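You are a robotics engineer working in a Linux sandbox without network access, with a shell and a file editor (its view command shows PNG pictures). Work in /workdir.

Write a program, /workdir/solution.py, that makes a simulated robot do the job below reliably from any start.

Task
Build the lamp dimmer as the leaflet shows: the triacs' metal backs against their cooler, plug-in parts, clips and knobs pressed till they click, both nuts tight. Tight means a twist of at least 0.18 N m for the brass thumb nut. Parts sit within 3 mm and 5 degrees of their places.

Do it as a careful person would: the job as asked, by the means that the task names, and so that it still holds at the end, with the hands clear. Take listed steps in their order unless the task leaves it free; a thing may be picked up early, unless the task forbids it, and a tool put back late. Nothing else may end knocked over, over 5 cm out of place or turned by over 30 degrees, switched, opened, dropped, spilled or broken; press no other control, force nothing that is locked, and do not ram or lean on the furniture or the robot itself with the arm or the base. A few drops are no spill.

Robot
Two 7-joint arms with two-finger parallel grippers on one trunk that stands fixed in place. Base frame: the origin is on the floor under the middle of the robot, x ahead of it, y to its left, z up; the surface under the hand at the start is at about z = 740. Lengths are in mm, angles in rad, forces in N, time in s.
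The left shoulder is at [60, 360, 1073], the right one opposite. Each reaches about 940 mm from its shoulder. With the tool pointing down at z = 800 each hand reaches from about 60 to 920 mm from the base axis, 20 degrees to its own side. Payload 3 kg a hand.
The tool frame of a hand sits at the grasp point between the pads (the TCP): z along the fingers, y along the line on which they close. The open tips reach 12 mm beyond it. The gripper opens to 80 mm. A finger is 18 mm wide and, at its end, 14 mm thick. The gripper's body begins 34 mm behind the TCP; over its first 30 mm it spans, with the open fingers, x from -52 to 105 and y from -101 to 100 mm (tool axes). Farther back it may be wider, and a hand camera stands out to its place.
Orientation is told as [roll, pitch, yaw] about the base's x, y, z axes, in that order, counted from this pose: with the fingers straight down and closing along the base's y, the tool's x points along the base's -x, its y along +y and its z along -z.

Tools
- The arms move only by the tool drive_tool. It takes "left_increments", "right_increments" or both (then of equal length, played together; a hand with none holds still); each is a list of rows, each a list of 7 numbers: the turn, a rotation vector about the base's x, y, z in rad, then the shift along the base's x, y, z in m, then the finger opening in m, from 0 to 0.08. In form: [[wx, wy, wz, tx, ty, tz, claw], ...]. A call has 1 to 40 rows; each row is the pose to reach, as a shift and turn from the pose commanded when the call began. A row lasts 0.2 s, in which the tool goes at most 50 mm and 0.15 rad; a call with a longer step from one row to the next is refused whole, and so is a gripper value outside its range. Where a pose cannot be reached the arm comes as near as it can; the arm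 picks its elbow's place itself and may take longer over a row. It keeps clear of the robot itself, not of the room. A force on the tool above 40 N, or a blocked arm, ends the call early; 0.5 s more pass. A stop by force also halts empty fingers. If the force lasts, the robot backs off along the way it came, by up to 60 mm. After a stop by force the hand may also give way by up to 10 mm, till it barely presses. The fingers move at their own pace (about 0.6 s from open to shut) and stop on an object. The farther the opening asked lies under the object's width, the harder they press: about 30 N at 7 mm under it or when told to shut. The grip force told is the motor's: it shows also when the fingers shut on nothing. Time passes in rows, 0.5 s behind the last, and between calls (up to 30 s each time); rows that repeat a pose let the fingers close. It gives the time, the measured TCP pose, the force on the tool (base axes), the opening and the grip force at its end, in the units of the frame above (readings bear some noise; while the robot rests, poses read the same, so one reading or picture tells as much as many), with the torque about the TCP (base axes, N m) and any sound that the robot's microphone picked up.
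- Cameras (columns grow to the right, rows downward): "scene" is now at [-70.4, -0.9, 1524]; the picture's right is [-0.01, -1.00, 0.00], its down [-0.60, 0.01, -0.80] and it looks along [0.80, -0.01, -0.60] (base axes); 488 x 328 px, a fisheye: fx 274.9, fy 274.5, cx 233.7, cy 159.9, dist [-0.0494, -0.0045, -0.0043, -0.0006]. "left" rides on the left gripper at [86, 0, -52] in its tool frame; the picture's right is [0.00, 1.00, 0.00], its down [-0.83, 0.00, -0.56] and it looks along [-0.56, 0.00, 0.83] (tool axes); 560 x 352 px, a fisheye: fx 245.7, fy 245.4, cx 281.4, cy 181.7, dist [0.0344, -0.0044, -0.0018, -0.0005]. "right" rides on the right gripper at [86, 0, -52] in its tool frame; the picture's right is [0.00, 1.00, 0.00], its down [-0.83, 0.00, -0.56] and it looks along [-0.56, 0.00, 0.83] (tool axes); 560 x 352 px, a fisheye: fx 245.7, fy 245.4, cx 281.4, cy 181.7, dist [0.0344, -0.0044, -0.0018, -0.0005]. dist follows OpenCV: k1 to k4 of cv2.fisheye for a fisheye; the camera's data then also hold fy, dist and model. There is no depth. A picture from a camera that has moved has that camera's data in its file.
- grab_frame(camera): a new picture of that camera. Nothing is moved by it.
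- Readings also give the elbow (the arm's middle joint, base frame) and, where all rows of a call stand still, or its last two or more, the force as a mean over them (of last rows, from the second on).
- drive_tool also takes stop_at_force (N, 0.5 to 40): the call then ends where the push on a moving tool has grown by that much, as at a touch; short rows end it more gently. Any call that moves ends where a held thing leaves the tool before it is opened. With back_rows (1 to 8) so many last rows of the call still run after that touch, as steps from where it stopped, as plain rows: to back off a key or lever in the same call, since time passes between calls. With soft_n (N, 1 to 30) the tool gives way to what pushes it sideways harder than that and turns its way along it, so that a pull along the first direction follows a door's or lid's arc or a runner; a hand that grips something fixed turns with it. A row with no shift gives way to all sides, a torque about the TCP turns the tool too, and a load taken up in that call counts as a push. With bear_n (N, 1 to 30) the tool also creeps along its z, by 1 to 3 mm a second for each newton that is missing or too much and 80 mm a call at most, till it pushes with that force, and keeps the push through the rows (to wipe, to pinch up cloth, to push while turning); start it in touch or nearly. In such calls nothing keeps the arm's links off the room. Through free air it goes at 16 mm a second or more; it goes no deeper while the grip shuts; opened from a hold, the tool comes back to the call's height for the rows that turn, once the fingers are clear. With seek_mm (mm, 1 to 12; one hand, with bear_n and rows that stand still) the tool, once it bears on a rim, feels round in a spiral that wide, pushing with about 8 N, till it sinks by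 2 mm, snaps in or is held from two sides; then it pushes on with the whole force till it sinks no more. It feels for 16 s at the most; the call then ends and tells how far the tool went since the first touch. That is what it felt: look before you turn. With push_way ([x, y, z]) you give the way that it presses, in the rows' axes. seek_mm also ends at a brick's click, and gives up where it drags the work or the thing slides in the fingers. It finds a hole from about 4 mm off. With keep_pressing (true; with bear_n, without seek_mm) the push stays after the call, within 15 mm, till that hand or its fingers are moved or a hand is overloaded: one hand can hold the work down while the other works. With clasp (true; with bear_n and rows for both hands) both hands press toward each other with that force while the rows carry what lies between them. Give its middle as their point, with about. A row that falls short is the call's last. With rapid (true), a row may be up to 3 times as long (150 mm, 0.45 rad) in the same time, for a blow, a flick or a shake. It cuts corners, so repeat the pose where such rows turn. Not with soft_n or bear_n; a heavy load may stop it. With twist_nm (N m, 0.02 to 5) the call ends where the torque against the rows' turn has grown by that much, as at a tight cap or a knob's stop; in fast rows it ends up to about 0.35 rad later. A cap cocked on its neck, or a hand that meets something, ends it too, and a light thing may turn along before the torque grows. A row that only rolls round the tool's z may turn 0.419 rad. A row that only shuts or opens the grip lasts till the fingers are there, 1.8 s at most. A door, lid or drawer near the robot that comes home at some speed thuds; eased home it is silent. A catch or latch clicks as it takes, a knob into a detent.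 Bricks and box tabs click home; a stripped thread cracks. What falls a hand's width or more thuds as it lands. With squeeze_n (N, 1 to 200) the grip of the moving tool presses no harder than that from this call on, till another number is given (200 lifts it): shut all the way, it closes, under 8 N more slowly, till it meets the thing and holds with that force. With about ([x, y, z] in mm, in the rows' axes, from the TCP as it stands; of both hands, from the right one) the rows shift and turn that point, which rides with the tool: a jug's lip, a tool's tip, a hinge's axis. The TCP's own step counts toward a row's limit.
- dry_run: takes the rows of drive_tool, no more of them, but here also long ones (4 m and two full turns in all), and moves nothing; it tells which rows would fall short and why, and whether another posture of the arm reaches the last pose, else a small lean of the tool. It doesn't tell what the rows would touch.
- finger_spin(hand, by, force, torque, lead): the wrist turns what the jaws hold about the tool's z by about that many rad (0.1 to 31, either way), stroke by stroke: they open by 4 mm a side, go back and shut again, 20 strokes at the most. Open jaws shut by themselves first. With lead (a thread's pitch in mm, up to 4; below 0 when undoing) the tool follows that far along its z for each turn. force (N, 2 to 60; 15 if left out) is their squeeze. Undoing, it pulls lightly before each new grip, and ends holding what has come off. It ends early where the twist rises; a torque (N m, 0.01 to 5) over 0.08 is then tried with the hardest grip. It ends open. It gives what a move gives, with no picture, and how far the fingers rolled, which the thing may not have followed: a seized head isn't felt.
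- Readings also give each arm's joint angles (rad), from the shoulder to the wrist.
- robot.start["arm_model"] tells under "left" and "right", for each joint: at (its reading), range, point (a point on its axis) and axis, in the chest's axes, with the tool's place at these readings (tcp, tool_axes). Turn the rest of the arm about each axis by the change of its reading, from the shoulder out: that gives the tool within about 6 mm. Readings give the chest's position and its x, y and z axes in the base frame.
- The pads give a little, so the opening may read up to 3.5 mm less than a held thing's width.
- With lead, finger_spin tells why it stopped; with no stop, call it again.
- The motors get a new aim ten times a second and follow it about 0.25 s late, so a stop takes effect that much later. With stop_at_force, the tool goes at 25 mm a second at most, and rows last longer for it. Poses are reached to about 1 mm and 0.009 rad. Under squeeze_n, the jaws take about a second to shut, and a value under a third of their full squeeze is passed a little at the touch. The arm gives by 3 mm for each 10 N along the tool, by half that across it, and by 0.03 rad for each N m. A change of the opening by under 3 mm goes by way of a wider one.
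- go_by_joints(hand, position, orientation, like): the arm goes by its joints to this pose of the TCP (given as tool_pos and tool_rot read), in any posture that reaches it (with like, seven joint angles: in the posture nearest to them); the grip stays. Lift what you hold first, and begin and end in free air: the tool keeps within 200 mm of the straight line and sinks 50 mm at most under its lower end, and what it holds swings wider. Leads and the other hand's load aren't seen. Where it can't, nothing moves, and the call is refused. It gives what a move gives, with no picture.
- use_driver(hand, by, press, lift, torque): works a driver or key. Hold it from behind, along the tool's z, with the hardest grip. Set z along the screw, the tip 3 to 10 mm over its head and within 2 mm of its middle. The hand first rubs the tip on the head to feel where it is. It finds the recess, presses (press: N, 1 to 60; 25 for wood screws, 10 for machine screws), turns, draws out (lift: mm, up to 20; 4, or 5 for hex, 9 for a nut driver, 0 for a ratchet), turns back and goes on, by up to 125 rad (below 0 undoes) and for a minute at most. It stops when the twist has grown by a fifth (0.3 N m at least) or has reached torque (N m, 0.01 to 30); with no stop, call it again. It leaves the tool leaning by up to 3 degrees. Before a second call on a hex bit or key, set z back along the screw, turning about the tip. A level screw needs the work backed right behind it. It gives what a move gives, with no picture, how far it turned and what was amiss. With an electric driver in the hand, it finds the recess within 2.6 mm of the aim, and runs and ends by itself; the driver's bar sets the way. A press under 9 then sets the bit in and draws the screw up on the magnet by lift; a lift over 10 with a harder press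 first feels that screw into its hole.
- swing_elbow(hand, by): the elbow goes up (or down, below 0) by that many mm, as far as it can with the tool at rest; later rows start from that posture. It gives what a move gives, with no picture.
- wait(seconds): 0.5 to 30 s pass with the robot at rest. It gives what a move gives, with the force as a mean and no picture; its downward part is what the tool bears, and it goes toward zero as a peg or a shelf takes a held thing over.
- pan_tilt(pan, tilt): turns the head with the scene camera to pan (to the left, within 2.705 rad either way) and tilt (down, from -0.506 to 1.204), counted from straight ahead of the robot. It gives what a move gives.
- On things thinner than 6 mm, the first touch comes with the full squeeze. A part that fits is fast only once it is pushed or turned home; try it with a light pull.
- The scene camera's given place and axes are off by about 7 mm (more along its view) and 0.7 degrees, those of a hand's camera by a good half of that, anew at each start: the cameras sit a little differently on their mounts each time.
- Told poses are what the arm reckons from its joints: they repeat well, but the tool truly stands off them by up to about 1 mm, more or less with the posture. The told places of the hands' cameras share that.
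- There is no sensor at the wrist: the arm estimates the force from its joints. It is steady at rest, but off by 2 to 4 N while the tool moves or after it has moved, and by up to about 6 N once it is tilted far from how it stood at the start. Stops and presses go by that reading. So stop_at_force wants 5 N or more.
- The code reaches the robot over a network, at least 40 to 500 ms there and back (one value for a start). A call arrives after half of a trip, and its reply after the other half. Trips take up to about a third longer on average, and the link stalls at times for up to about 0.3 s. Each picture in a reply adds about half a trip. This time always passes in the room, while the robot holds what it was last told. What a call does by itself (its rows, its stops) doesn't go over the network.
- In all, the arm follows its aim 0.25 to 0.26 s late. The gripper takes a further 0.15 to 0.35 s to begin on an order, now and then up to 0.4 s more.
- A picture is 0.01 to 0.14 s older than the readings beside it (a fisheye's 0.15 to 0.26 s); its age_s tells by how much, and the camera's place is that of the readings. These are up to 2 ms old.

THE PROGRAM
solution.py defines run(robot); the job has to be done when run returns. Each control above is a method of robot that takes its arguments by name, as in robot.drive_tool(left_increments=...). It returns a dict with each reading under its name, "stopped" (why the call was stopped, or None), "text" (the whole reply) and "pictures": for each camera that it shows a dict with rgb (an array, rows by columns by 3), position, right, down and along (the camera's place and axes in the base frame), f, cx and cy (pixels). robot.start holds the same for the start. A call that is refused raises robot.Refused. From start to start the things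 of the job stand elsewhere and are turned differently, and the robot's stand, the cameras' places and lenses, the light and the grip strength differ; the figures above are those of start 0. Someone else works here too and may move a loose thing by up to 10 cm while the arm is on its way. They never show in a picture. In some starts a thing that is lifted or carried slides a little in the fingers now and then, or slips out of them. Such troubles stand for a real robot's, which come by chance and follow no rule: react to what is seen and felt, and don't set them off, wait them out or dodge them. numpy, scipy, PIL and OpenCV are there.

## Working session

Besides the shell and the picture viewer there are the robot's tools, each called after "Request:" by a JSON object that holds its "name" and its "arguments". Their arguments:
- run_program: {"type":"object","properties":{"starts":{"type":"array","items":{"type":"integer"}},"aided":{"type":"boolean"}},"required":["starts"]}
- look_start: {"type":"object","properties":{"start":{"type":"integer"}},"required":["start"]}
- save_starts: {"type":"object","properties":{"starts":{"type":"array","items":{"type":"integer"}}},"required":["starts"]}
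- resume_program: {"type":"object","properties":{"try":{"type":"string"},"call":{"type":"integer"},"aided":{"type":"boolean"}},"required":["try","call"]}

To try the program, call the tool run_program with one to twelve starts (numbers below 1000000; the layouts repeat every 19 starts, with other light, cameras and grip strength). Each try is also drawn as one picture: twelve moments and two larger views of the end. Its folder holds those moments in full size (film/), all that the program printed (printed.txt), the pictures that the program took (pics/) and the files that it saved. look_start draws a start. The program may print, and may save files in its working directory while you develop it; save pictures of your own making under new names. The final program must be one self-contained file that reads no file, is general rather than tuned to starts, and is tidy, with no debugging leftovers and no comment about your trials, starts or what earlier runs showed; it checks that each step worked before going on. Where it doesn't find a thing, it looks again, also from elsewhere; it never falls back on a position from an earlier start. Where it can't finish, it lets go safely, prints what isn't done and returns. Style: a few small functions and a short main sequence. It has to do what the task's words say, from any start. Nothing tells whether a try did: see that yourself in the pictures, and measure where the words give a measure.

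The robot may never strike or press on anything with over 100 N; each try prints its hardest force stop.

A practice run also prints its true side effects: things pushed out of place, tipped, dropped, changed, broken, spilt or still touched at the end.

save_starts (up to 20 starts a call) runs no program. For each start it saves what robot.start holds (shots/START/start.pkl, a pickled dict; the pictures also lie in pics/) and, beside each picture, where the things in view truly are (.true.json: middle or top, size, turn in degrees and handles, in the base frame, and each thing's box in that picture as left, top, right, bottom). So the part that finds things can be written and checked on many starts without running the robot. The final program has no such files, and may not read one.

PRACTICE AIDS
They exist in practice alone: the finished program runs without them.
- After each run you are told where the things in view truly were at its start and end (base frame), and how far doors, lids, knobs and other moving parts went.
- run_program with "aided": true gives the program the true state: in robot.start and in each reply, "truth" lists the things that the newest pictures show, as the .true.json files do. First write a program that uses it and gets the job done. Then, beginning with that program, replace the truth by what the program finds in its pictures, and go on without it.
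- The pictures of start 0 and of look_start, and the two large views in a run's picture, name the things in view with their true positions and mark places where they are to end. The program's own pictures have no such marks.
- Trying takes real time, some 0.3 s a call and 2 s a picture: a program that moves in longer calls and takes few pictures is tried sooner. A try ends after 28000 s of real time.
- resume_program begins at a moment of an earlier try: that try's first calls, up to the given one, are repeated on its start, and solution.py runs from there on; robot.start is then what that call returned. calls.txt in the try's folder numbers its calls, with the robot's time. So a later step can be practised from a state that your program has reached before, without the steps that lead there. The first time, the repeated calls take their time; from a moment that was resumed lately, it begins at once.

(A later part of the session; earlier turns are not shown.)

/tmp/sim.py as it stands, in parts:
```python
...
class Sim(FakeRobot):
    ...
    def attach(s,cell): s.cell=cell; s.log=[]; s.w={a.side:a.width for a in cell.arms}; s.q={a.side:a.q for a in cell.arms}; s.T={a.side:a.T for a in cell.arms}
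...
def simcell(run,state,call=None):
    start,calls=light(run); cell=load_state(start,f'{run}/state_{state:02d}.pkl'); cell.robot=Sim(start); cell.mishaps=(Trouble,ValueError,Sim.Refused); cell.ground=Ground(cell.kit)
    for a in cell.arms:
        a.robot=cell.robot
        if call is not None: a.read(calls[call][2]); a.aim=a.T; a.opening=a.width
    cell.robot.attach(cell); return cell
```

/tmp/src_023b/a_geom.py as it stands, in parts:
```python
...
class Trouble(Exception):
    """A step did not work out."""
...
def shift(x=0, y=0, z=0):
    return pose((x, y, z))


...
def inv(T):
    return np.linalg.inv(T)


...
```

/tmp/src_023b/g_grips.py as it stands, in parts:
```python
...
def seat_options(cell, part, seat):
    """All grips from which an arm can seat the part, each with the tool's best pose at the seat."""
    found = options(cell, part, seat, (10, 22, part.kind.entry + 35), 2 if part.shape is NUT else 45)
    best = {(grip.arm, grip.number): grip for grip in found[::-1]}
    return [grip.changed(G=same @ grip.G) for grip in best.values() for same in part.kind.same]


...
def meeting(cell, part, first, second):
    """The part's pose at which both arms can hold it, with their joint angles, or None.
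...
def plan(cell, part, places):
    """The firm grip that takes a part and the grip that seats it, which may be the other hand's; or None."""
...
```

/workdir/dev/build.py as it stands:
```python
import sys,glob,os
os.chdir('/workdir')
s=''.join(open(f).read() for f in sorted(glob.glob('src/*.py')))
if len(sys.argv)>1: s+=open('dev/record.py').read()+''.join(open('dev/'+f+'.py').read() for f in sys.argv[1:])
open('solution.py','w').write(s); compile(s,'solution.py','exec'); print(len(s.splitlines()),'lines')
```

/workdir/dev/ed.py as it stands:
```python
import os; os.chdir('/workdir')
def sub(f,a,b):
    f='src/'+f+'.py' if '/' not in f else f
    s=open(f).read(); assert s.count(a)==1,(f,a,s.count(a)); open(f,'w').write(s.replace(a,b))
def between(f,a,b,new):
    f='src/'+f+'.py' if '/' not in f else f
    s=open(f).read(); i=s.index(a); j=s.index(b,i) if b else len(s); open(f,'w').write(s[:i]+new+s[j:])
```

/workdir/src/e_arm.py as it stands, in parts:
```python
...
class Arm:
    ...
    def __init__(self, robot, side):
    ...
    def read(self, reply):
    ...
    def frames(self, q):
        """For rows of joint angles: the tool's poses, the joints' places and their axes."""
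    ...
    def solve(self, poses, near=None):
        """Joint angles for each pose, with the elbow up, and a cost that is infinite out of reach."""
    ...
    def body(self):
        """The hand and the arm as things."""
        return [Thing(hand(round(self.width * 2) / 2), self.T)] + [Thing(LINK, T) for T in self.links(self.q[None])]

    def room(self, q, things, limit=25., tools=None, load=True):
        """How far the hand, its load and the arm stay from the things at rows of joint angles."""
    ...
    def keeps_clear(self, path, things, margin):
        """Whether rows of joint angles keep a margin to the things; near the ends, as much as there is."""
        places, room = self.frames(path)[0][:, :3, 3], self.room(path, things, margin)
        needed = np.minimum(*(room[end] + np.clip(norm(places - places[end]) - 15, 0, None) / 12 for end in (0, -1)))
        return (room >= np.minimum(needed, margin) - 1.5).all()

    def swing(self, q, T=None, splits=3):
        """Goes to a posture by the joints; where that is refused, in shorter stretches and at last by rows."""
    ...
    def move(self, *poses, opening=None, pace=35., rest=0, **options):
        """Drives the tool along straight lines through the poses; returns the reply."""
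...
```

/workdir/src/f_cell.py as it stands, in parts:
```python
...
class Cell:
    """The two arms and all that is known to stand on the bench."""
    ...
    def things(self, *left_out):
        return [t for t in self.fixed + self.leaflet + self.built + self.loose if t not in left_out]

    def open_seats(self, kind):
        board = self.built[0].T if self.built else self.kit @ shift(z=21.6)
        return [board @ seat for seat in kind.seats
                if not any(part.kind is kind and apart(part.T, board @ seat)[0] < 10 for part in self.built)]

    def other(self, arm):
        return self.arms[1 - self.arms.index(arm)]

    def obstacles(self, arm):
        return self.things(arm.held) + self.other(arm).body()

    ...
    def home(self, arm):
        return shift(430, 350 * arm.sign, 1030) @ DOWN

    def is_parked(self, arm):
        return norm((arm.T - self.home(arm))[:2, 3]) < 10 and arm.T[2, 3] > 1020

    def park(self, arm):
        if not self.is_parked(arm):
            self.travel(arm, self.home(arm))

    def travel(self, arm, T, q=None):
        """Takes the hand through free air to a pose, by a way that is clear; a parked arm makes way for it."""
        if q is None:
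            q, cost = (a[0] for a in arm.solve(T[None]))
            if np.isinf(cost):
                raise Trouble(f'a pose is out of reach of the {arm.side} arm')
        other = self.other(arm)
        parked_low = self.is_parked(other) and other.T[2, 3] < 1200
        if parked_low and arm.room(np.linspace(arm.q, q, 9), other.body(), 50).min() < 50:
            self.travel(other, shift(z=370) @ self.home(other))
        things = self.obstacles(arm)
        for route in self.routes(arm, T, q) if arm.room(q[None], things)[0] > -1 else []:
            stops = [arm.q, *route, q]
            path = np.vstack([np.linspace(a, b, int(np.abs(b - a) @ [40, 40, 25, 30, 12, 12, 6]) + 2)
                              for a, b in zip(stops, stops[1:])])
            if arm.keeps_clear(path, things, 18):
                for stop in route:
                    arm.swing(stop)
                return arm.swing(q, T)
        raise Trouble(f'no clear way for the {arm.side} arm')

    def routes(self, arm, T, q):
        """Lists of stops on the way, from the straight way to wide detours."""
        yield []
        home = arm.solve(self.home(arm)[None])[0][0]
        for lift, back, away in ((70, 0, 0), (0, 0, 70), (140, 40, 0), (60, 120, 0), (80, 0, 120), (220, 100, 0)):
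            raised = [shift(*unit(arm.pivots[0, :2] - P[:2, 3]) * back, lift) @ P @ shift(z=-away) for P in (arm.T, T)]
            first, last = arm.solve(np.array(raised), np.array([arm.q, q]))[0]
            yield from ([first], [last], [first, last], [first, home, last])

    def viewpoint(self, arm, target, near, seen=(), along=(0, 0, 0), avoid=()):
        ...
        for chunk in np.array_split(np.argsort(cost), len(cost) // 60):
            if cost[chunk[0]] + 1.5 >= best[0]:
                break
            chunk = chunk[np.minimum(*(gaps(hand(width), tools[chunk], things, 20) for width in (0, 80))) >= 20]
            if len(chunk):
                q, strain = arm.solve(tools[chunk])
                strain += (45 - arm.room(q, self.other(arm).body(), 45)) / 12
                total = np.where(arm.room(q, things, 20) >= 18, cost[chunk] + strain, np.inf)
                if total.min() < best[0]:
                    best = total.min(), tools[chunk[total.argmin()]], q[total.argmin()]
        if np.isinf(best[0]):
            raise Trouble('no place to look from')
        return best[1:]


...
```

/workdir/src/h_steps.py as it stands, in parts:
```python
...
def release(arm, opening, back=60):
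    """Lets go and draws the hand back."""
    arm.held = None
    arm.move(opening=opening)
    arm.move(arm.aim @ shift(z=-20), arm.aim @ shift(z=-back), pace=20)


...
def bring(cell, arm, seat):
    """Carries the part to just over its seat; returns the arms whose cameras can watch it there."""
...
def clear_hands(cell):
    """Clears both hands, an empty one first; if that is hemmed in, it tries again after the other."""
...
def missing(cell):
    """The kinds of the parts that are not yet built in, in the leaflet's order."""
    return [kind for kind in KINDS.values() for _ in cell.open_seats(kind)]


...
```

```bash
cd /workdir; export OMP_NUM_THREADS=1 OPENBLAS_NUM_THREADS=1; cat > /tmp/t5.py <<'E'
exec(open('/workdir/dev/sim.py').read())
for run in sys.argv[1:]:
    out=[]
    for st in (0,1,4,8,12):
        if not os.path.exists(f'{run}/state_{st:02d}.pkl'): continue
        cell=simcell(run,st); kind=missing(cell)[0]
        parts=[p for p in cell.loose if p.kind is kind]
        if not parts: continue
        part=parts[0]; seat=cell.open_seats(kind)[0]
        for a in cell.arms:
            a.T=a.aim=cell.home(a); a.q=a.solve(a.T[None])[0][0]; a.width=a.opening=80.
        cell.robot.attach(cell)
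        try:
            places=seat_options(cell,part,seat); o=plan(cell,part,places)
            if not o: out.append(kind.name+':NOPLAN'); continue
            first,grip=o; arm=first.arm; arm.move(opening=first.opening); cell.travel(arm,first.tool@shift(z=-60)); arm.move(first.tool,opening=first.width)
            arm.held,arm.grip=part,inv(first.G); arm.move(shift(z=75)@arm.aim); s=''
            if grip.arm is not arm:
                T,q1,q2=meeting(cell,part,first,grip); cell.travel(arm,T@first.G,q1); tk=grip.arm; tk.move(opening=grip.width+8); w=T@grip.G@shift(z=-65)
                cell.travel(tk,w,tk.solve(w[None],q2)[0][0]); way=part.T@grip.G@np.array([shift(z=-b) for b in (0,70)])
                s='H%.0f'%tk.room(tk.solve(way,tk.q)[0],cell.things(part)).min()
                tk.move(T@grip.G,opening=grip.width); tk.held,tk.grip=part,inv(grip.G); release(arm,first.width+8,70); cell.park(arm)
            in_hand=lambda *a:None; cell.look=lambda a:None
            eyes=bring(cell,grip.arm,grip.seat); release(grip.arm,grip.opening); clear_hands(cell)
            out.append('%s:%.1f+%.1f%s e%d'%(kind.name,first.cost,grip.cost,s,len(eyes)))
        except Trouble as t: out.append(kind.name+':'+str(t))
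    print(run,out,flush=True)
E
(timeout 280 python3 /tmp/t5.py runs/018_start24 runs/023_start41 runs/023_start56 runs/018_start58 runs/017_start22 > /tmp/o1.txt 2>&1 &  timeout 280 python3 /tmp/t5.py runs/023_start52 runs/023_start47 runs/021_start38 runs/018_start70 runs/016_start37 > /tmp/o2.txt 2>&1; wait); cat /tmp/o1.txt /tmp/o2.txt
```

```text
runs/018_start24 ['board:2.1+2.6 e2', 'triac:1.7+1.8 e2', 'clip:2.6+2.7 e2', 'fuse:3.5+5.4H25 e2', 'nut:2.9+2.7 e2']
runs/023_start41 ['board:3.0+2.6 e2', 'triac:1.6+1.7 e1', 'clip:2.7+3.9 e2', 'fuse:1.8+1.8 e2']
runs/023_start56 ['board:2.7+2.4 e2', 'triac:1.5+1.8 e1']
runs/018_start58 ['board:2.5+2.4 e2', 'triac:NOPLAN', 'clip:2.4+2.6 e2', 'fuse:7.0+5.9 e2', 'nut:3.0+2.7 e2']
runs/017_start22 ['board:3.0+2.4 e2', 'triac:1.6+1.8 e1', 'clip:3.3+2.8 e2', 'fuse:3.6+4.9H21 e2', 'nut:3.6+2.7 e2']
runs/023_start52 ['board:2.2+2.6 e2', 'triac:1.7+1.8 e2', 'clip:2.6+4.0 e2', 'fuse:3.4+2.7H25 e2', 'nut:2.7+2.7 e2']
runs/023_start47 ['board:2.5+2.5 e2', 'triac:1.5+1.8 e2', 'clip:3.7+3.7 e2', 'fuse:4.1+4.6H25 e2', 'nut:2.8+2.7 e2']
runs/021_start38 ['board:2.4+2.3 e2', 'triac:1.4+1.9 e2', 'clip:2.6+4.1 e2', 'fuse:3.5+4.6H25 e2']
runs/018_start70 ['triac:1.7+1.9 e2', 'clip:3.9+3.2 e2', 'fuse:5.7+5.9 e2', 'nut:3.1+2.7 e2']
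runs/016_start37 ['board:2.7+2.4 e2', 'triac:1.6+1.9 e1', 'clip:2.6+2.5 e2', 'fuse:2.3+2.7H25 e2', 'nut:2.9+2.6 e2']
```

```bash
cd /workdir; export OMP_NUM_THREADS=1 OPENBLAS_NUM_THREADS=1; grep -c "NO WATCHER" runs/01[678]*/log.txt runs/02[13]*/log.txt | grep -v ':0'; cat > /tmp/t6.py <<'E'
exec(open('/workdir/dev/sim.py').read())
def init(self,*a): Exception.__init__(self,*a); print('   TROUBLE',*a)
Trouble.__init__=init
vp=Cell.viewpoint
def viewpoint(self,arm,*a,**k):
    r=vp(self,arm,*a,**k); print('   view',arm.side,r[0][:3,3].round(),r[1].round(2),'wrist',arm.frames(r[1][None])[1][0,5].round(),'room',arm.room(r[1][None],self.other(arm).body(),60)); return r
Cell.viewpoint=viewpoint
for run in sys.argv[1:]:
    for st in (1,):
        cell=simcell(run,st); kind=missing(cell)[0]
        part=[p for p in cell.loose if p.kind is kind][0]; seat=cell.open_seats(kind)[0]
        for a in cell.arms:
            a.T=a.aim=cell.home(a); a.q=a.solve(a.T[None])[0][0]; a.width=a.opening=80.
        cell.robot.attach(cell)
        places=seat_options(cell,part,seat); first,grip=plan(cell,part,places)
        arm=first.arm; arm.move(opening=first.opening); cell.travel(arm,first.tool@shift(z=-60)); arm.move(first.tool,opening=first.width)
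        arm.held,arm.grip=part,inv(first.G); arm.move(shift(z=75)@arm.aim)
        in_hand=lambda *a:None; cell.look=lambda a:None
        print(run,arm.side,cell.kit[:3,3].round()); eyes=bring(cell,grip.arm,grip.seat); print(len(eyes),arm.q,arm.T[:3,:3].round(2).tolist(),'wrist',arm.frames(arm.q[None])[1][0,5].round())
E
python3 /tmp/t6.py runs/023_start41 runs/023_start56 runs/017_start22 runs/016_start37 runs/018_start24
```

```text
runs/016_start30/log.txt:1
runs/017_start22/log.txt:1
runs/017_start26/log.txt:1
runs/018_start27/log.txt:1
runs/021_start40/log.txt:1
runs/023_start41/log.txt:1
runs/023_start41 right [555.  65. 747.]
   view left [751. 143. 884.] [ 0.14  0.92  0.03  1.16  0.56  1.33 -2.14] wrist [ 727.  249. 1080.] room [42.69]
2 [ 0.65  0.71  0.04  1.74  0.19  0.59 -1.05] [[0.0, -1.0, 0.0], [-0.98, -0.0, 0.17], [-0.17, -0.0, -0.98]] wrist [ 505.    6. 1017.]
runs/023_start56 right [554.  65. 747.]
   view left [405. 144. 880.] [ 0.6  -0.03  0.03  2.71  1.99  0.26 -2.35] wrist [ 317.  171. 1085.] room [43.28]
2 [ 0.66  0.7   0.04  1.75  0.2   0.59 -1.04] [[-0.0, -1.0, -0.0], [-0.98, 0.0, 0.17], [-0.17, 0.0, -0.98]] wrist [ 504.    6. 1017.]
runs/017_start22 left [555.  65. 748.]
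   view right [396. 197. 906.] [ 1.84  0.73 -0.79  1.78 -0.14  0.89  1.79] wrist [ 264.  174. 1087.] room [47.43]
   TROUBLE no clear way for the right arm
1 [ 0.5   0.54  0.02  1.99 -0.25  0.71 -0.86] [[-0.01, 1.0, -0.0], [0.98, 0.01, 0.17], [0.17, 0.0, -0.98]] wrist [ 514.  106. 1035.]
runs/016_start37 left [555.  65. 747.]
   view right [393. 196. 914.] [ 1.85  0.71 -0.8   1.78 -0.15  0.9   1.79] wrist [ 261.  174. 1095.] room [45.02]
   TROUBLE no clear way for the right arm
1 [ 0.5   0.54  0.02  1.99 -0.25  0.71 -0.86] [[-0.0, 1.0, 0.0], [0.98, 0.0, 0.17], [0.17, 0.0, -0.98]] wrist [ 514.  106. 1035.]
runs/018_start24 left [605.  65. 747.]
   view right [442. -22. 914.] [ 1.04  0.17 -0.1   2.62  0.79 -0.31 -0.41] wrist [ 265.  -83. 1037.] room [42.21]
2 [ 0.46  0.64  0.01  1.81 -0.23  0.79 -0.92] [[-0.0, 1.0, -0.0], [0.98, 0.0, 0.17], [0.17, -0.0, -0.98]] wrist [ 562.  102. 1034.]
```

```bash
cd /workdir; export OMP_NUM_THREADS=1 OPENBLAS_NUM_THREADS=1; cat > /tmp/e3.py <<'E'
exec(open('/workdir/dev/ed.py').read())
between('f_cell','        things = self.obstacles(arm)\n        for route in','    def routes(','''        way = self.way(arm, T, q)
        if not way:
            raise Trouble(f'no clear way for the {arm.side} arm')
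        for stop in way[:-1]:
            arm.swing(stop)
        arm.swing(q, T)

    def way(self, arm, T, q):
        """The postures of the first clear route to a pose, or None."""
        things = self.obstacles(arm)
        for route in self.routes(arm, T, q) if arm.room(q[None], things)[0] > -1 else []:
            stops = [arm.q, *route, q]
            path = np.vstack([np.linspace(a, b, int(np.abs(b - a) @ [40, 40, 25, 30, 12, 12, 6]) + 2)
                              for a, b in zip(stops, stops[1:])])
            if arm.keeps_clear(path, things, 18):
                return stops[1:]

''')
sub('f_cell','''                if total.min() < best[0]:
                    best = total.min(), tools[chunk[total.argmin()]], q[total.argmin()]
''','''                goal = tools[chunk[total.argmin()]], q[total.argmin()]
                if total.min() < best[0] and (self.is_parked(self.other(arm)) or self.way(arm, *goal)):
                    best = total.min(), *goal
''')
E
python3 /tmp/e3.py; time python3 /tmp/t6.py runs/023_start41 runs/023_start56 runs/017_start22 runs/016_start37 runs/018_start24;  (timeout 280 python3 /tmp/t5.py runs/016_start30 runs/023_start41 runs/017_start26  > /tmp/o1.txt 2>&1 &  timeout 280 python3 /tmp/t5.py runs/018_start27 runs/021_start40 runs/017_start22 > /tmp/o2.txt 2>&1; wait); cat /tmp/o1.txt /tmp/o2.txt
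```

```text
runs/023_start41 right [555.  65. 747.]
   view left [751. 143. 884.] [ 0.14  0.92  0.03  1.16  0.56  1.33 -2.14] wrist [ 727.  249. 1080.] room [42.69]
2 [ 0.65  0.71  0.04  1.74  0.19  0.59 -1.05] [[0.0, -1.0, 0.0], [-0.98, -0.0, 0.17], [-0.17, -0.0, -0.98]] wrist [ 505.    6. 1017.]
runs/023_start56 right [554.  65. 747.]
   view left [405. 144. 880.] [ 0.6  -0.03  0.03  2.71  1.99  0.26 -2.35] wrist [ 317.  171. 1085.] room [43.28]
2 [ 0.66  0.7   0.04  1.75  0.2   0.59 -1.04] [[-0.0, -1.0, -0.0], [-0.98, 0.0, 0.17], [-0.17, 0.0, -0.98]] wrist [ 504.    6. 1017.]
runs/017_start22 left [555.  65. 748.]
   view right [394. -18. 906.] [ 1.21  0.15 -0.16  2.71  0.84 -0.37 -0.35] wrist [ 218.  -86. 1028.] room [44.36]
2 [ 0.5   0.54  0.02  1.99 -0.25  0.71 -0.86] [[-0.01, 1.0, -0.0], [0.98, 0.01, 0.17], [0.17, 0.0, -0.98]] wrist [ 514.  106. 1035.]
runs/016_start37 left [555.  65. 747.]
   view right [393. -22. 914.] [ 1.19  0.12 -0.13  2.7   0.93 -0.36 -0.44] wrist [ 215.  -82. 1038.] room [45.9]
2 [ 0.5   0.54  0.02  1.99 -0.25  0.71 -0.86] [[-0.0, 1.0, 0.0], [0.98, 0.0, 0.17], [0.17, 0.0, -0.98]] wrist [ 514.  106. 1035.]
runs/018_start24 left [605.  65. 747.]
   view right [442. -22. 914.] [ 1.04  0.17 -0.1   2.62  0.79 -0.31 -0.41] wrist [ 265.  -83. 1037.] room [42.21]
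2 [ 0.46  0.64  0.01  1.81 -0.23  0.79 -0.92] [[-0.0, 1.0, -0.0], [0.98, 0.0, 0.17], [0.17, -0.0, -0.98]] wrist [ 562.  102. 1034.]
runs/016_start30 ['board:2.1+2.5 e2', 'triac:1.7+1.8 e2', 'clip:2.5+2.6 e2', 'fuse:NOPLAN', 'nut:2.8+2.6 e2']
runs/023_start41 ['board:2.8+2.3 e2', 'triac:1.5+1.8 e2', 'clip:2.7+3.9 e2', 'fuse:1.7+1.8 e2']
runs/017_start26 ['board:2.6+2.8 e2', 'triac:2.1+1.8 e2', 'clip:2.7+2.8 e2', 'fuse:3.4+4.3H25 e2', 'nut:2.9+2.6 e2']
runs/018_start27 ['board:2.7+2.6 e2', 'triac:4.5+8.3H25 e2', 'clip:2.5+2.6 e2', 'fuse:3.2+2.6H25 e2', 'nut:2.9+2.7 e2']
runs/021_start40 ['board:2.7+2.3 e2', 'triac:1.7+1.7 e2', 'clip:3.6+4.0 e2', 'fuse:3.8+5.3H25 e2']
runs/017_start22 ['board:2.8+2.4 e2', 'triac:1.8+1.6 e2', 'clip:3.1+2.8 e2', 'fuse:3.5+4.9H25 e2', 'nut:3.5+2.6 e2']
real	0m30.431s
user	0m29.799s
sys	0m0.371s
```

```bash
cd /workdir; python3 dev/build.py hooks; python3 -m pyflakes solution.py 2>/dev/null | head; rm -rf /tmp/src_024; cp -r src /tmp/src_024; df -h /workdir | tail -1
```

```text
2189 lines
/dev/vda        252G   16G   66G  20% /
```

Request:
{"name": "run_program", "arguments": {"starts": [60,75,68,61,62,67,74,65], "aided": true}}

```text
start 60: the program ran to its end; ended at 1743 s after 866 calls; force stops 0; side effects: none; picture: runs/024_start60/film.png
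truly, at the start (base frame, mm): dimmer board middle [653.0, -254.0, 795.0], turned 36.0 degrees; triac cooler middle [501.0, -240.0, 771.0], turned -90.0 degrees; dimmer cover middle [644.0, 398.0, 794.0], turned 119.0 degrees; power triac middle [440.0, -95.0, 766.0], turned -90.0 degrees; power triac middle [440.0, -140.0, 766.0], turned -90.0 degrees; spring clip middle [518.0, -70.0, 761.0], turned 111.0 degrees; spring clip middle [520.0, -142.0, 761.0], turned -82.0 degrees; ring choke middle [459.0, 150.0, 755.0], turned -4.0 degrees; ring choke middle [405.0, 43.0, 754.0], turned -5.0 degrees; mains capacitor middle [431.0, 363.0, 757.0], turned 172.0 degrees; mains capacitor middle [371.0, 109.0, 745.0], turned 179.0 degrees; plug-in fuse middle [422.0, 156.0, 753.0], turned 170.0 degrees; brass thumb nut middle [393.0, -263.0, 749.0], turned -42.0 degrees; brass thumb nut middle [463.0, -325.0, 749.0], turned 158.0 degrees; dimmer knob middle [612.0, 217.0, 756.0], turned -150.0 degrees; dimmer knob middle [503.0, 285.0, 756.0], turned -90.0 degrees
truly, at the end (base frame, mm): dimmer board middle [555.0, 65.0, 805.0], turned -90.0 degrees; triac cooler middle [596.0, 66.0, 784.0], turned -90.0 degrees; dimmer cover middle [554.0, 66.0, 806.0], turned -90.0 degrees; power triac middle [581.0, 43.0, 789.0], turned -90.0 degrees; power triac middle [580.0, 88.0, 788.0], turned -90.0 degrees; spring clip middle [583.0, 44.0, 805.0], turned 91.0 degrees; spring clip middle [583.0, 88.0, 805.0], turned -90.0 degrees; ring choke middle [550.0, 123.0, 790.0], turned 90.0 degrees; ring choke middle [551.0, 7.0, 790.0], turned -90.0 degrees; mains capacitor middle [544.0, 44.0, 785.0], turned -90.0 degrees; mains capacitor middle [543.0, 86.0, 785.0], turned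 -90.0 degrees; plug-in fuse middle [512.0, 65.0, 784.0], turned -90.0 degrees; brass thumb nut middle [555.0, -20.0, 834.0], turned 81.0 degrees; brass thumb nut middle [554.0, 150.0, 834.0], turned -124.0 degrees; dimmer knob middle [511.0, 105.0, 838.0], turned 21.0 degrees; dimmer knob middle [512.0, 25.0, 838.0], turned -68.0 degrees
cpu 196 s, 401 MB

start 75: the program ran to its end; ended at 2128 s after 1177 calls; force stops 1, the hardest at 40 N; side effects: none; picture: runs/024_start75/film.png
truly, at the start (base frame, mm): dimmer board middle [632.0, -249.0, 795.0], turned 67.0 degrees; triac cooler middle [501.0, -240.0, 771.0], turned -90.0 degrees; dimmer cover middle [617.0, 325.0, 794.0], turned -90.0 degrees; power triac middle [440.0, -95.0, 766.0], turned -90.0 degrees; power triac middle [440.0, -140.0, 766.0], turned -90.0 degrees; spring clip middle [547.0, -109.0, 761.0], turned 139.0 degrees; spring clip middle [499.0, -174.0, 761.0], turned -179.0 degrees; ring choke middle [401.0, 201.0, 753.0], turned 6.0 degrees; ring choke middle [700.0, 77.0, 755.0], turned 43.0 degrees; mains capacitor middle [453.0, 479.0, 745.0], turned -41.0 degrees; mains capacitor middle [524.0, 481.0, 745.0], turned 119.0 degrees; plug-in fuse middle [446.0, 396.0, 764.0], turned 31.0 degrees; brass thumb nut middle [448.0, -251.0, 755.0], turned -53.0 degrees; brass thumb nut middle [452.0, -325.0, 749.0], turned 54.0 degrees; dimmer knob middle [519.0, 207.0, 756.0], turned -118.0 degrees; dimmer knob middle [517.0, 310.0, 756.0], turned 75.0 degrees
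truly, at the end (base frame, mm): dimmer board middle [554.0, 65.0, 805.0], turned -90.0 degrees; triac cooler middle [596.0, 65.0, 784.0], turned -90.0 degrees; dimmer cover middle [555.0, 66.0, 806.0], turned -90.0 degrees; power triac middle [580.0, 87.0, 788.0], turned -90.0 degrees; power triac middle [580.0, 43.0, 788.0], turned -90.0 degrees; spring clip middle [583.0, 43.0, 805.0], turned 90.0 degrees; spring clip middle [582.0, 87.0, 805.0], turned 91.0 degrees; ring choke middle [550.0, 123.0, 790.0], turned 90.0 degrees; ring choke middle [551.0, 7.0, 790.0], turned -90.0 degrees; mains capacitor middle [543.0, 45.0, 785.0], turned 90.0 degrees; mains capacitor middle [543.0, 86.0, 785.0], turned 90.0 degrees; plug-in fuse middle [511.0, 64.0, 784.0], turned -90.0 degrees; brass thumb nut middle [555.0, -20.0, 834.0], turned 58.0 degrees; brass thumb nut middle [554.0, 150.0, 834.0], turned 142.0 degrees; dimmer knob middle [511.0, 105.0, 838.0], turned -156.0 degrees; dimmer knob middle [511.0, 25.0, 838.0], turned -179.0 degrees
Starting again with the triac: the triac did not stay in its seat
Starting again with the triac: the triac cannot be pressed home
Starting again with the triac: the triac cannot be pressed home
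Starting again with the fuse: the fuse did not stay in its seat
cpu 312 s, 395 MB

start 68: the program ran to its end; ended at 1980 s after 929 calls; force stops 0; side effects: none; picture: runs/024_start68/film.png
truly, at the start (base frame, mm): dimmer board middle [660.0, -283.0, 795.0], turned -91.0 degrees; triac cooler middle [506.0, -270.0, 767.0], turned -94.0 degrees; dimmer cover middle [647.0, 374.0, 792.0], turned -54.0 degrees; power triac middle [440.0, -145.0, 766.0], turned -90.0 degrees; power triac middle [440.0, -190.0, 766.0], turned -90.0 degrees; spring clip middle [476.0, -161.0, 761.0], turned 14.0 degrees; spring clip middle [463.0, -227.0, 761.0], turned -113.0 degrees; ring choke middle [408.0, 231.0, 755.0], turned 65.0 degrees; ring choke middle [397.0, 415.0, 747.0], turned 168.0 degrees; mains capacitor middle [651.0, 165.0, 753.0], turned -7.0 degrees; mains capacitor middle [454.0, 53.0, 753.0], turned -3.0 degrees; plug-in fuse middle [477.0, 403.0, 750.0], turned 94.0 degrees; brass thumb nut middle [369.0, -301.0, 747.0], turned -173.0 degrees; brass thumb nut middle [445.0, -337.0, 755.0], turned -169.0 degrees; dimmer knob middle [481.0, 190.0, 756.0], turned -50.0 degrees; dimmer knob middle [503.0, 235.0, 756.0], turned -90.0 degrees
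truly, at the end (base frame, mm): dimmer board middle [555.0, 16.0, 805.0], turned -90.0 degrees; triac cooler middle [597.0, 16.0, 784.0], turned -90.0 degrees; dimmer cover middle [554.0, 15.0, 806.0], turned -90.0 degrees; power triac middle [581.0, -7.0, 789.0], turned -90.0 degrees; spring clip middle [583.0, -6.0, 805.0], turned -90.0 degrees; spring clip middle [583.0, 38.0, 805.0], turned -89.0 degrees; ring choke middle [552.0, -42.0, 790.0], turned -90.0 degrees; ring choke middle [551.0, 74.0, 790.0], turned 90.0 degrees; mains capacitor middle [544.0, -5.0, 785.0], turned 90.0 degrees; mains capacitor middle [544.0, 36.0, 785.0], turned 90.0 degrees; plug-in fuse middle [512.0, 16.0, 784.0], turned -90.0 degrees; brass thumb nut middle [554.0, 101.0, 834.0], turned 124.0 degrees; brass thumb nut middle [554.0, -69.0, 834.0], turned -168.0 degrees; dimmer knob middle [512.0, 56.0, 838.0], turned -36.0 degrees; dimmer knob middle [512.0, -24.0, 838.0], turned -70.0 degrees
Starting again with the choke: the choke had no room to be taken
Starting again with the choke: the choke had no room to be taken
Starting again with the fuse: the fuse had no room to be taken
cpu 283 s, 410 MB

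start 61: the program ran to its end; ended at 1744 s after 869 calls; force stops 0; side effects: none; picture: runs/024_start61/film.png
truly, at the start (base frame, mm): dimmer board middle [714.0, -243.0, 791.0], turned 177.0 degrees; triac cooler middle [534.0, -255.0, 760.0], turned -112.0 degrees; dimmer cover middle [696.0, 309.0, 794.0], turned -169.0 degrees; power triac middle [490.0, -145.0, 766.0], turned -90.0 degrees; power triac middle [490.0, -190.0, 766.0], turned -90.0 degrees; spring clip middle [590.0, -174.0, 761.0], turned -73.0 degrees; spring clip middle [522.0, -193.0, 761.0], turned -113.0 degrees; ring choke middle [492.0, 57.0, 755.0], turned -69.0 degrees; ring choke middle [447.0, 56.0, 752.0], turned -14.0 degrees; mains capacitor middle [744.0, 66.0, 753.0], turned -150.0 degrees; mains capacitor middle [442.0, 174.0, 754.0], turned 166.0 degrees; plug-in fuse middle [468.0, 252.0, 753.0], turned 175.0 degrees; brass thumb nut middle [429.0, -227.0, 747.0], turned 38.0 degrees; brass thumb nut middle [445.0, -360.0, 749.0], turned -156.0 degrees; dimmer knob middle [524.0, 191.0, 756.0], turned -59.0 degrees; dimmer knob middle [546.0, 286.0, 756.0], turned -25.0 degrees
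truly, at the end (base frame, mm): dimmer board middle [605.0, 15.0, 805.0], turned -91.0 degrees; triac cooler middle [647.0, 14.0, 784.0], turned -91.0 degrees; dimmer cover middle [606.0, 15.0, 806.0], turned -90.0 degrees; power triac middle [632.0, 37.0, 789.0], turned -91.0 degrees; spring clip middle [633.0, -8.0, 805.0], turned -90.0 degrees; spring clip middle [634.0, 36.0, 805.0], turned -91.0 degrees; ring choke middle [601.0, -43.0, 791.0], turned -91.0 degrees; ring choke middle [602.0, 73.0, 790.0], turned 89.0 degrees; mains capacitor middle [595.0, 37.0, 785.0], turned 89.0 degrees; mains capacitor middle [594.0, -5.0, 785.0], turned -91.0 degrees; plug-in fuse middle [562.0, 16.0, 784.0], turned 89.0 degrees; brass thumb nut middle [604.0, -70.0, 834.0], turned 139.0 degrees; brass thumb nut middle [606.0, 100.0, 834.0], turned -151.0 degrees; dimmer knob middle [563.0, 56.0, 838.0], turned -138.0 degrees; dimmer knob middle [562.0, -24.0, 838.0], turned -126.0 degrees
Starting again with the choke: the choke had no room to be taken
Starting again with the choke: the choke had no room to be taken
cpu 222 s, 384 MB

start 62: the program ran to its end; ended at 1914 s after 951 calls; force stops 0; side effects: none; picture: runs/024_start62/film.png
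truly, at the start (base frame, mm): dimmer board middle [721.0, -177.0, 795.0], turned 122.0 degrees; triac cooler middle [535.0, -229.0, 760.0], turned -77.0 degrees; dimmer cover middle [719.0, 412.0, 793.0], turned -167.0 degrees; power triac middle [490.0, -95.0, 766.0], turned -90.0 degrees; power triac middle [490.0, -140.0, 766.0], turned -90.0 degrees; spring clip middle [550.0, -95.0, 763.0], turned -90.0 degrees; spring clip middle [592.0, -147.0, 761.0], turned 129.0 degrees; ring choke middle [427.0, 408.0, 747.0], turned 77.0 degrees; ring choke middle [460.0, 70.0, 755.0], turned 77.0 degrees; mains capacitor middle [706.0, 109.0, 753.0], turned 78.0 degrees; mains capacitor middle [759.0, 281.0, 752.0], turned 32.0 degrees; plug-in fuse middle [528.0, 440.0, 753.0], turned -85.0 degrees; brass thumb nut middle [443.0, -114.0, 749.0], turned -150.0 degrees; brass thumb nut middle [443.0, -373.0, 747.0], turned -1.0 degrees; dimmer knob middle [661.0, 229.0, 756.0], turned 156.0 degrees; dimmer knob middle [574.0, 252.0, 756.0], turned 163.0 degrees
truly, at the end (base frame, mm): dimmer board middle [605.0, 64.0, 805.0], turned -90.0 degrees; triac cooler middle [647.0, 65.0, 784.0], turned -90.0 degrees; dimmer cover middle [604.0, 65.0, 806.0], turned -90.0 degrees; power triac middle [631.0, 43.0, 788.0], turned -89.0 degrees; power triac middle [631.0, 86.0, 788.0], turned -89.0 degrees; spring clip middle [633.0, 43.0, 805.0], turned -89.0 degrees; spring clip middle [633.0, 87.0, 805.0], turned 90.0 degrees; ring choke middle [602.0, 6.0, 790.0], turned 90.0 degrees; ring choke middle [601.0, 122.0, 790.0], turned 90.0 degrees; mains capacitor middle [594.0, 85.0, 785.0], turned 90.0 degrees; mains capacitor middle [594.0, 44.0, 785.0], turned 90.0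 degrees; plug-in fuse middle [562.0, 64.0, 784.0], turned -90.0 degrees; brass thumb nut middle [605.0, -20.0, 834.0], turned -128.0 degrees; brass thumb nut middle [605.0, 150.0, 834.0], turned -78.0 degrees; dimmer knob middle [562.0, 24.0, 838.0], turned -89.0 degrees; dimmer knob middle [562.0, 104.0, 838.0], turned -128.0 degrees
Starting again with the cooler: the left arm did not get there: stopped (left hand): the held thing left the tool; the commanded pose is now the measured one
Starting again with the choke: the choke had no room to be taken
Starting again with the capacitor: the capacitor had no room to be taken
cpu 236 s, 398 MB

start 67: the program ran to its end; ended at 2290 s after 1057 calls; force stops 0; side effects: none; picture: runs/024_start67/film.png
truly, at the start (base frame, mm): dimmer board middle [773.0, -234.0, 795.0], turned -58.0 degrees; triac cooler middle [601.0, -309.0, 764.0], turned -75.0 degrees; dimmer cover middle [717.0, 325.0, 794.0], turned -90.0 degrees; power triac middle [540.0, -95.0, 766.0], turned -90.0 degrees; power triac middle [540.0, -140.0, 766.0], turned -90.0 degrees; spring clip middle [576.0, -89.0, 761.0], turned -11.0 degrees; spring clip middle [640.0, -143.0, 761.0], turned 117.0 degrees; ring choke middle [802.0, 133.0, 755.0], turned 72.0 degrees; ring choke middle [834.0, 205.0, 747.0], turned 34.0 degrees; mains capacitor middle [575.0, 465.0, 745.0], turned -9.0 degrees; mains capacitor middle [673.0, 466.0, 745.0], turned -172.0 degrees; plug-in fuse middle [536.0, 44.0, 753.0], turned 10.0 degrees; brass thumb nut middle [512.0, -173.0, 755.0], turned -93.0 degrees; brass thumb nut middle [507.0, -297.0, 755.0], turned -13.0 degrees; dimmer knob middle [603.0, 225.0, 756.0], turned -90.0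 degrees; dimmer knob middle [599.0, 313.0, 756.0], turned -150.0 degrees
truly, at the end (base frame, mm): dimmer board middle [654.0, 65.0, 805.0], turned -90.0 degrees; triac cooler middle [695.0, 65.0, 784.0], turned -90.0 degrees; dimmer cover middle [654.0, 65.0, 806.0], turned -90.0 degrees; power triac middle [680.0, 43.0, 789.0], turned -90.0 degrees; power triac middle [680.0, 87.0, 789.0], turned -90.0 degrees; spring clip middle [682.0, 43.0, 805.0], turned -90.0 degrees; spring clip middle [682.0, 87.0, 805.0], turned 90.0 degrees; ring choke middle [650.0, 123.0, 790.0], turned 90.0 degrees; ring choke middle [650.0, 7.0, 790.0], turned 90.0 degrees; mains capacitor middle [643.0, 44.0, 785.0], turned 90.0 degrees; mains capacitor middle [643.0, 85.0, 785.0], turned 90.0 degrees; plug-in fuse middle [611.0, 65.0, 784.0], turned -90.0 degrees; brass thumb nut middle [654.0, -20.0, 834.0], turned -143.0 degrees; brass thumb nut middle [655.0, 150.0, 834.0], turned -144.0 degrees; dimmer knob middle [611.0, 105.0, 838.0], turned 1.0 degrees; dimmer knob middle [611.0, 25.0, 838.0], turned 108.0 degrees
Starting again with the choke: the choke had no room to be taken
Starting again with the capacitor: the capacitor had no room to be taken
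Starting again with the capacitor: the capacitor had no room to be taken
Starting again with the capacitor: the capacitor had no room to be taken
Starting again with the capacitor: the capacitor had no room to be taken
Starting again with the capacitor: the capacitor had no room to be taken
cpu 356 s, 389 MB

start 74: the program ran to its end; ended at 2243 s after 952 calls; force stops 0; side effects: none; picture: runs/024_start74/film.png
truly, at the start (base frame, mm): dimmer board middle [678.0, -257.0, 795.0], turned -121.0 degrees; triac cooler middle [499.0, -234.0, 760.0], turned -126.0 degrees; dimmer cover middle [744.0, 392.0, 793.0], turned -12.0 degrees; power triac middle [490.0, -95.0, 766.0], turned -90.0 degrees; power triac middle [490.0, -140.0, 766.0], turned -90.0 degrees; spring clip middle [640.0, -98.0, 761.0], turned 58.0 degrees; spring clip middle [538.0, -134.0, 761.0], turned 90.0 degrees; ring choke middle [545.0, 411.0, 755.0], turned 167.0 degrees; ring choke middle [420.0, 237.0, 747.0], turned -159.0 degrees; mains capacitor middle [513.0, 451.0, 751.0], turned 88.0 degrees; mains capacitor middle [691.0, 269.0, 753.0], turned -125.0 degrees; plug-in fuse middle [496.0, 178.0, 753.0], turned -173.0 degrees; brass thumb nut middle [422.0, -189.0, 747.0], turned -71.0 degrees; brass thumb nut middle [431.0, -264.0, 747.0], turned 105.0 degrees; dimmer knob middle [553.0, 225.0, 756.0], turned -90.0 degrees; dimmer knob middle [519.0, 361.0, 756.0], turned 25.0 degrees
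truly, at the end (base frame, mm): dimmer board middle [605.0, 65.0, 805.0], turned -90.0 degrees; triac cooler middle [646.0, 66.0, 784.0], turned -90.0 degrees; dimmer cover middle [605.0, 66.0, 806.0], turned -90.0 degrees; power triac middle [631.0, 44.0, 789.0], turned -90.0 degrees; power triac middle [630.0, 87.0, 789.0], turned -89.0 degrees; spring clip middle [633.0, 44.0, 805.0], turned 91.0 degrees; spring clip middle [633.0, 88.0, 805.0], turned 91.0 degrees; ring choke middle [601.0, 7.0, 790.0], turned -90.0 degrees; ring choke middle [601.0, 123.0, 790.0], turned -90.0 degrees; mains capacitor middle [594.0, 44.0, 785.0], turned -90.0 degrees; mains capacitor middle [593.0, 86.0, 786.0], turned 90.0 degrees; plug-in fuse middle [562.0, 65.0, 784.0], turned -90.0 degrees; brass thumb nut middle [604.0, -19.0, 834.0], turned -90.0 degrees; brass thumb nut middle [605.0, 151.0, 834.0], turned 50.0 degrees; dimmer knob middle [561.0, 105.0, 838.0], turned -127.0 degrees; dimmer knob middle [562.0, 25.0, 838.0], turned -53.0 degrees
Starting again with the capacitor: no clear way for the right arm
cpu 208 s, 358 MB

start 65: the program ran to its end; ended at 2158 s after 960 calls; force stops 0; side effects: none; picture: runs/024_start65/film.png
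truly, at the start (base frame, mm): dimmer board middle [763.0, -99.0, 789.0], turned 87.0 degrees; triac cooler middle [565.0, -264.0, 767.0], turned -70.0 degrees; dimmer cover middle [667.0, 429.0, 794.0], turned 137.0 degrees; power triac middle [490.0, -95.0, 766.0], turned -90.0 degrees; power triac middle [490.0, -140.0, 766.0], turned -90.0 degrees; spring clip middle [581.0, -106.0, 761.0], turned -45.0 degrees; spring clip middle [531.0, -136.0, 761.0], turned 180.0 degrees; ring choke middle [716.0, 212.0, 755.0], turned -117.0 degrees; ring choke middle [456.0, 468.0, 747.0], turned 118.0 degrees; mains capacitor middle [473.0, 131.0, 753.0], turned -56.0 degrees; mains capacitor middle [455.0, 260.0, 753.0], turned 100.0 degrees; plug-in fuse middle [719.0, 165.0, 753.0], turned -90.0 degrees; brass thumb nut middle [541.0, -349.0, 747.0], turned 32.0 degrees; brass thumb nut middle [564.0, -409.0, 747.0], turned -130.0 degrees; dimmer knob middle [564.0, 201.0, 756.0], turned 75.0 degrees; dimmer knob middle [537.0, 261.0, 756.0], turned -142.0 degrees
truly, at the end (base frame, mm): dimmer board middle [605.0, 65.0, 805.0], turned -90.0 degrees; triac cooler middle [647.0, 65.0, 784.0], turned -90.0 degrees; dimmer cover middle [605.0, 65.0, 806.0], turned -90.0 degrees; power triac middle [631.0, 87.0, 789.0], turned -90.0 degrees; spring clip middle [633.0, 43.0, 805.0], turned 91.0 degrees; spring clip middle [633.0, 87.0, 805.0], turned -90.0 degrees; ring choke middle [601.0, 123.0, 790.0], turned 90.0 degrees; ring choke middle [602.0, 7.0, 790.0], turned -90.0 degrees; mains capacitor middle [594.0, 85.0, 785.0], turned -90.0 degrees; mains capacitor middle [594.0, 44.0, 785.0], turned 90.0 degrees; plug-in fuse middle [562.0, 65.0, 785.0], turned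 -90.0 degrees; brass thumb nut middle [605.0, -20.0, 834.0], turned 84.0 degrees; brass thumb nut middle [605.0, 150.0, 834.0], turned 130.0 degrees; dimmer knob middle [562.0, 105.0, 838.0], turned 31.0 degrees; dimmer knob middle [562.0, 25.0, 838.0], turned -166.0 degrees; dimmer base middle [605.0, 65.0, 792.0], turned -90.0 degrees
Starting again with the fuse: the fuse is not where it was
cpu 233 s, 389 MB
```

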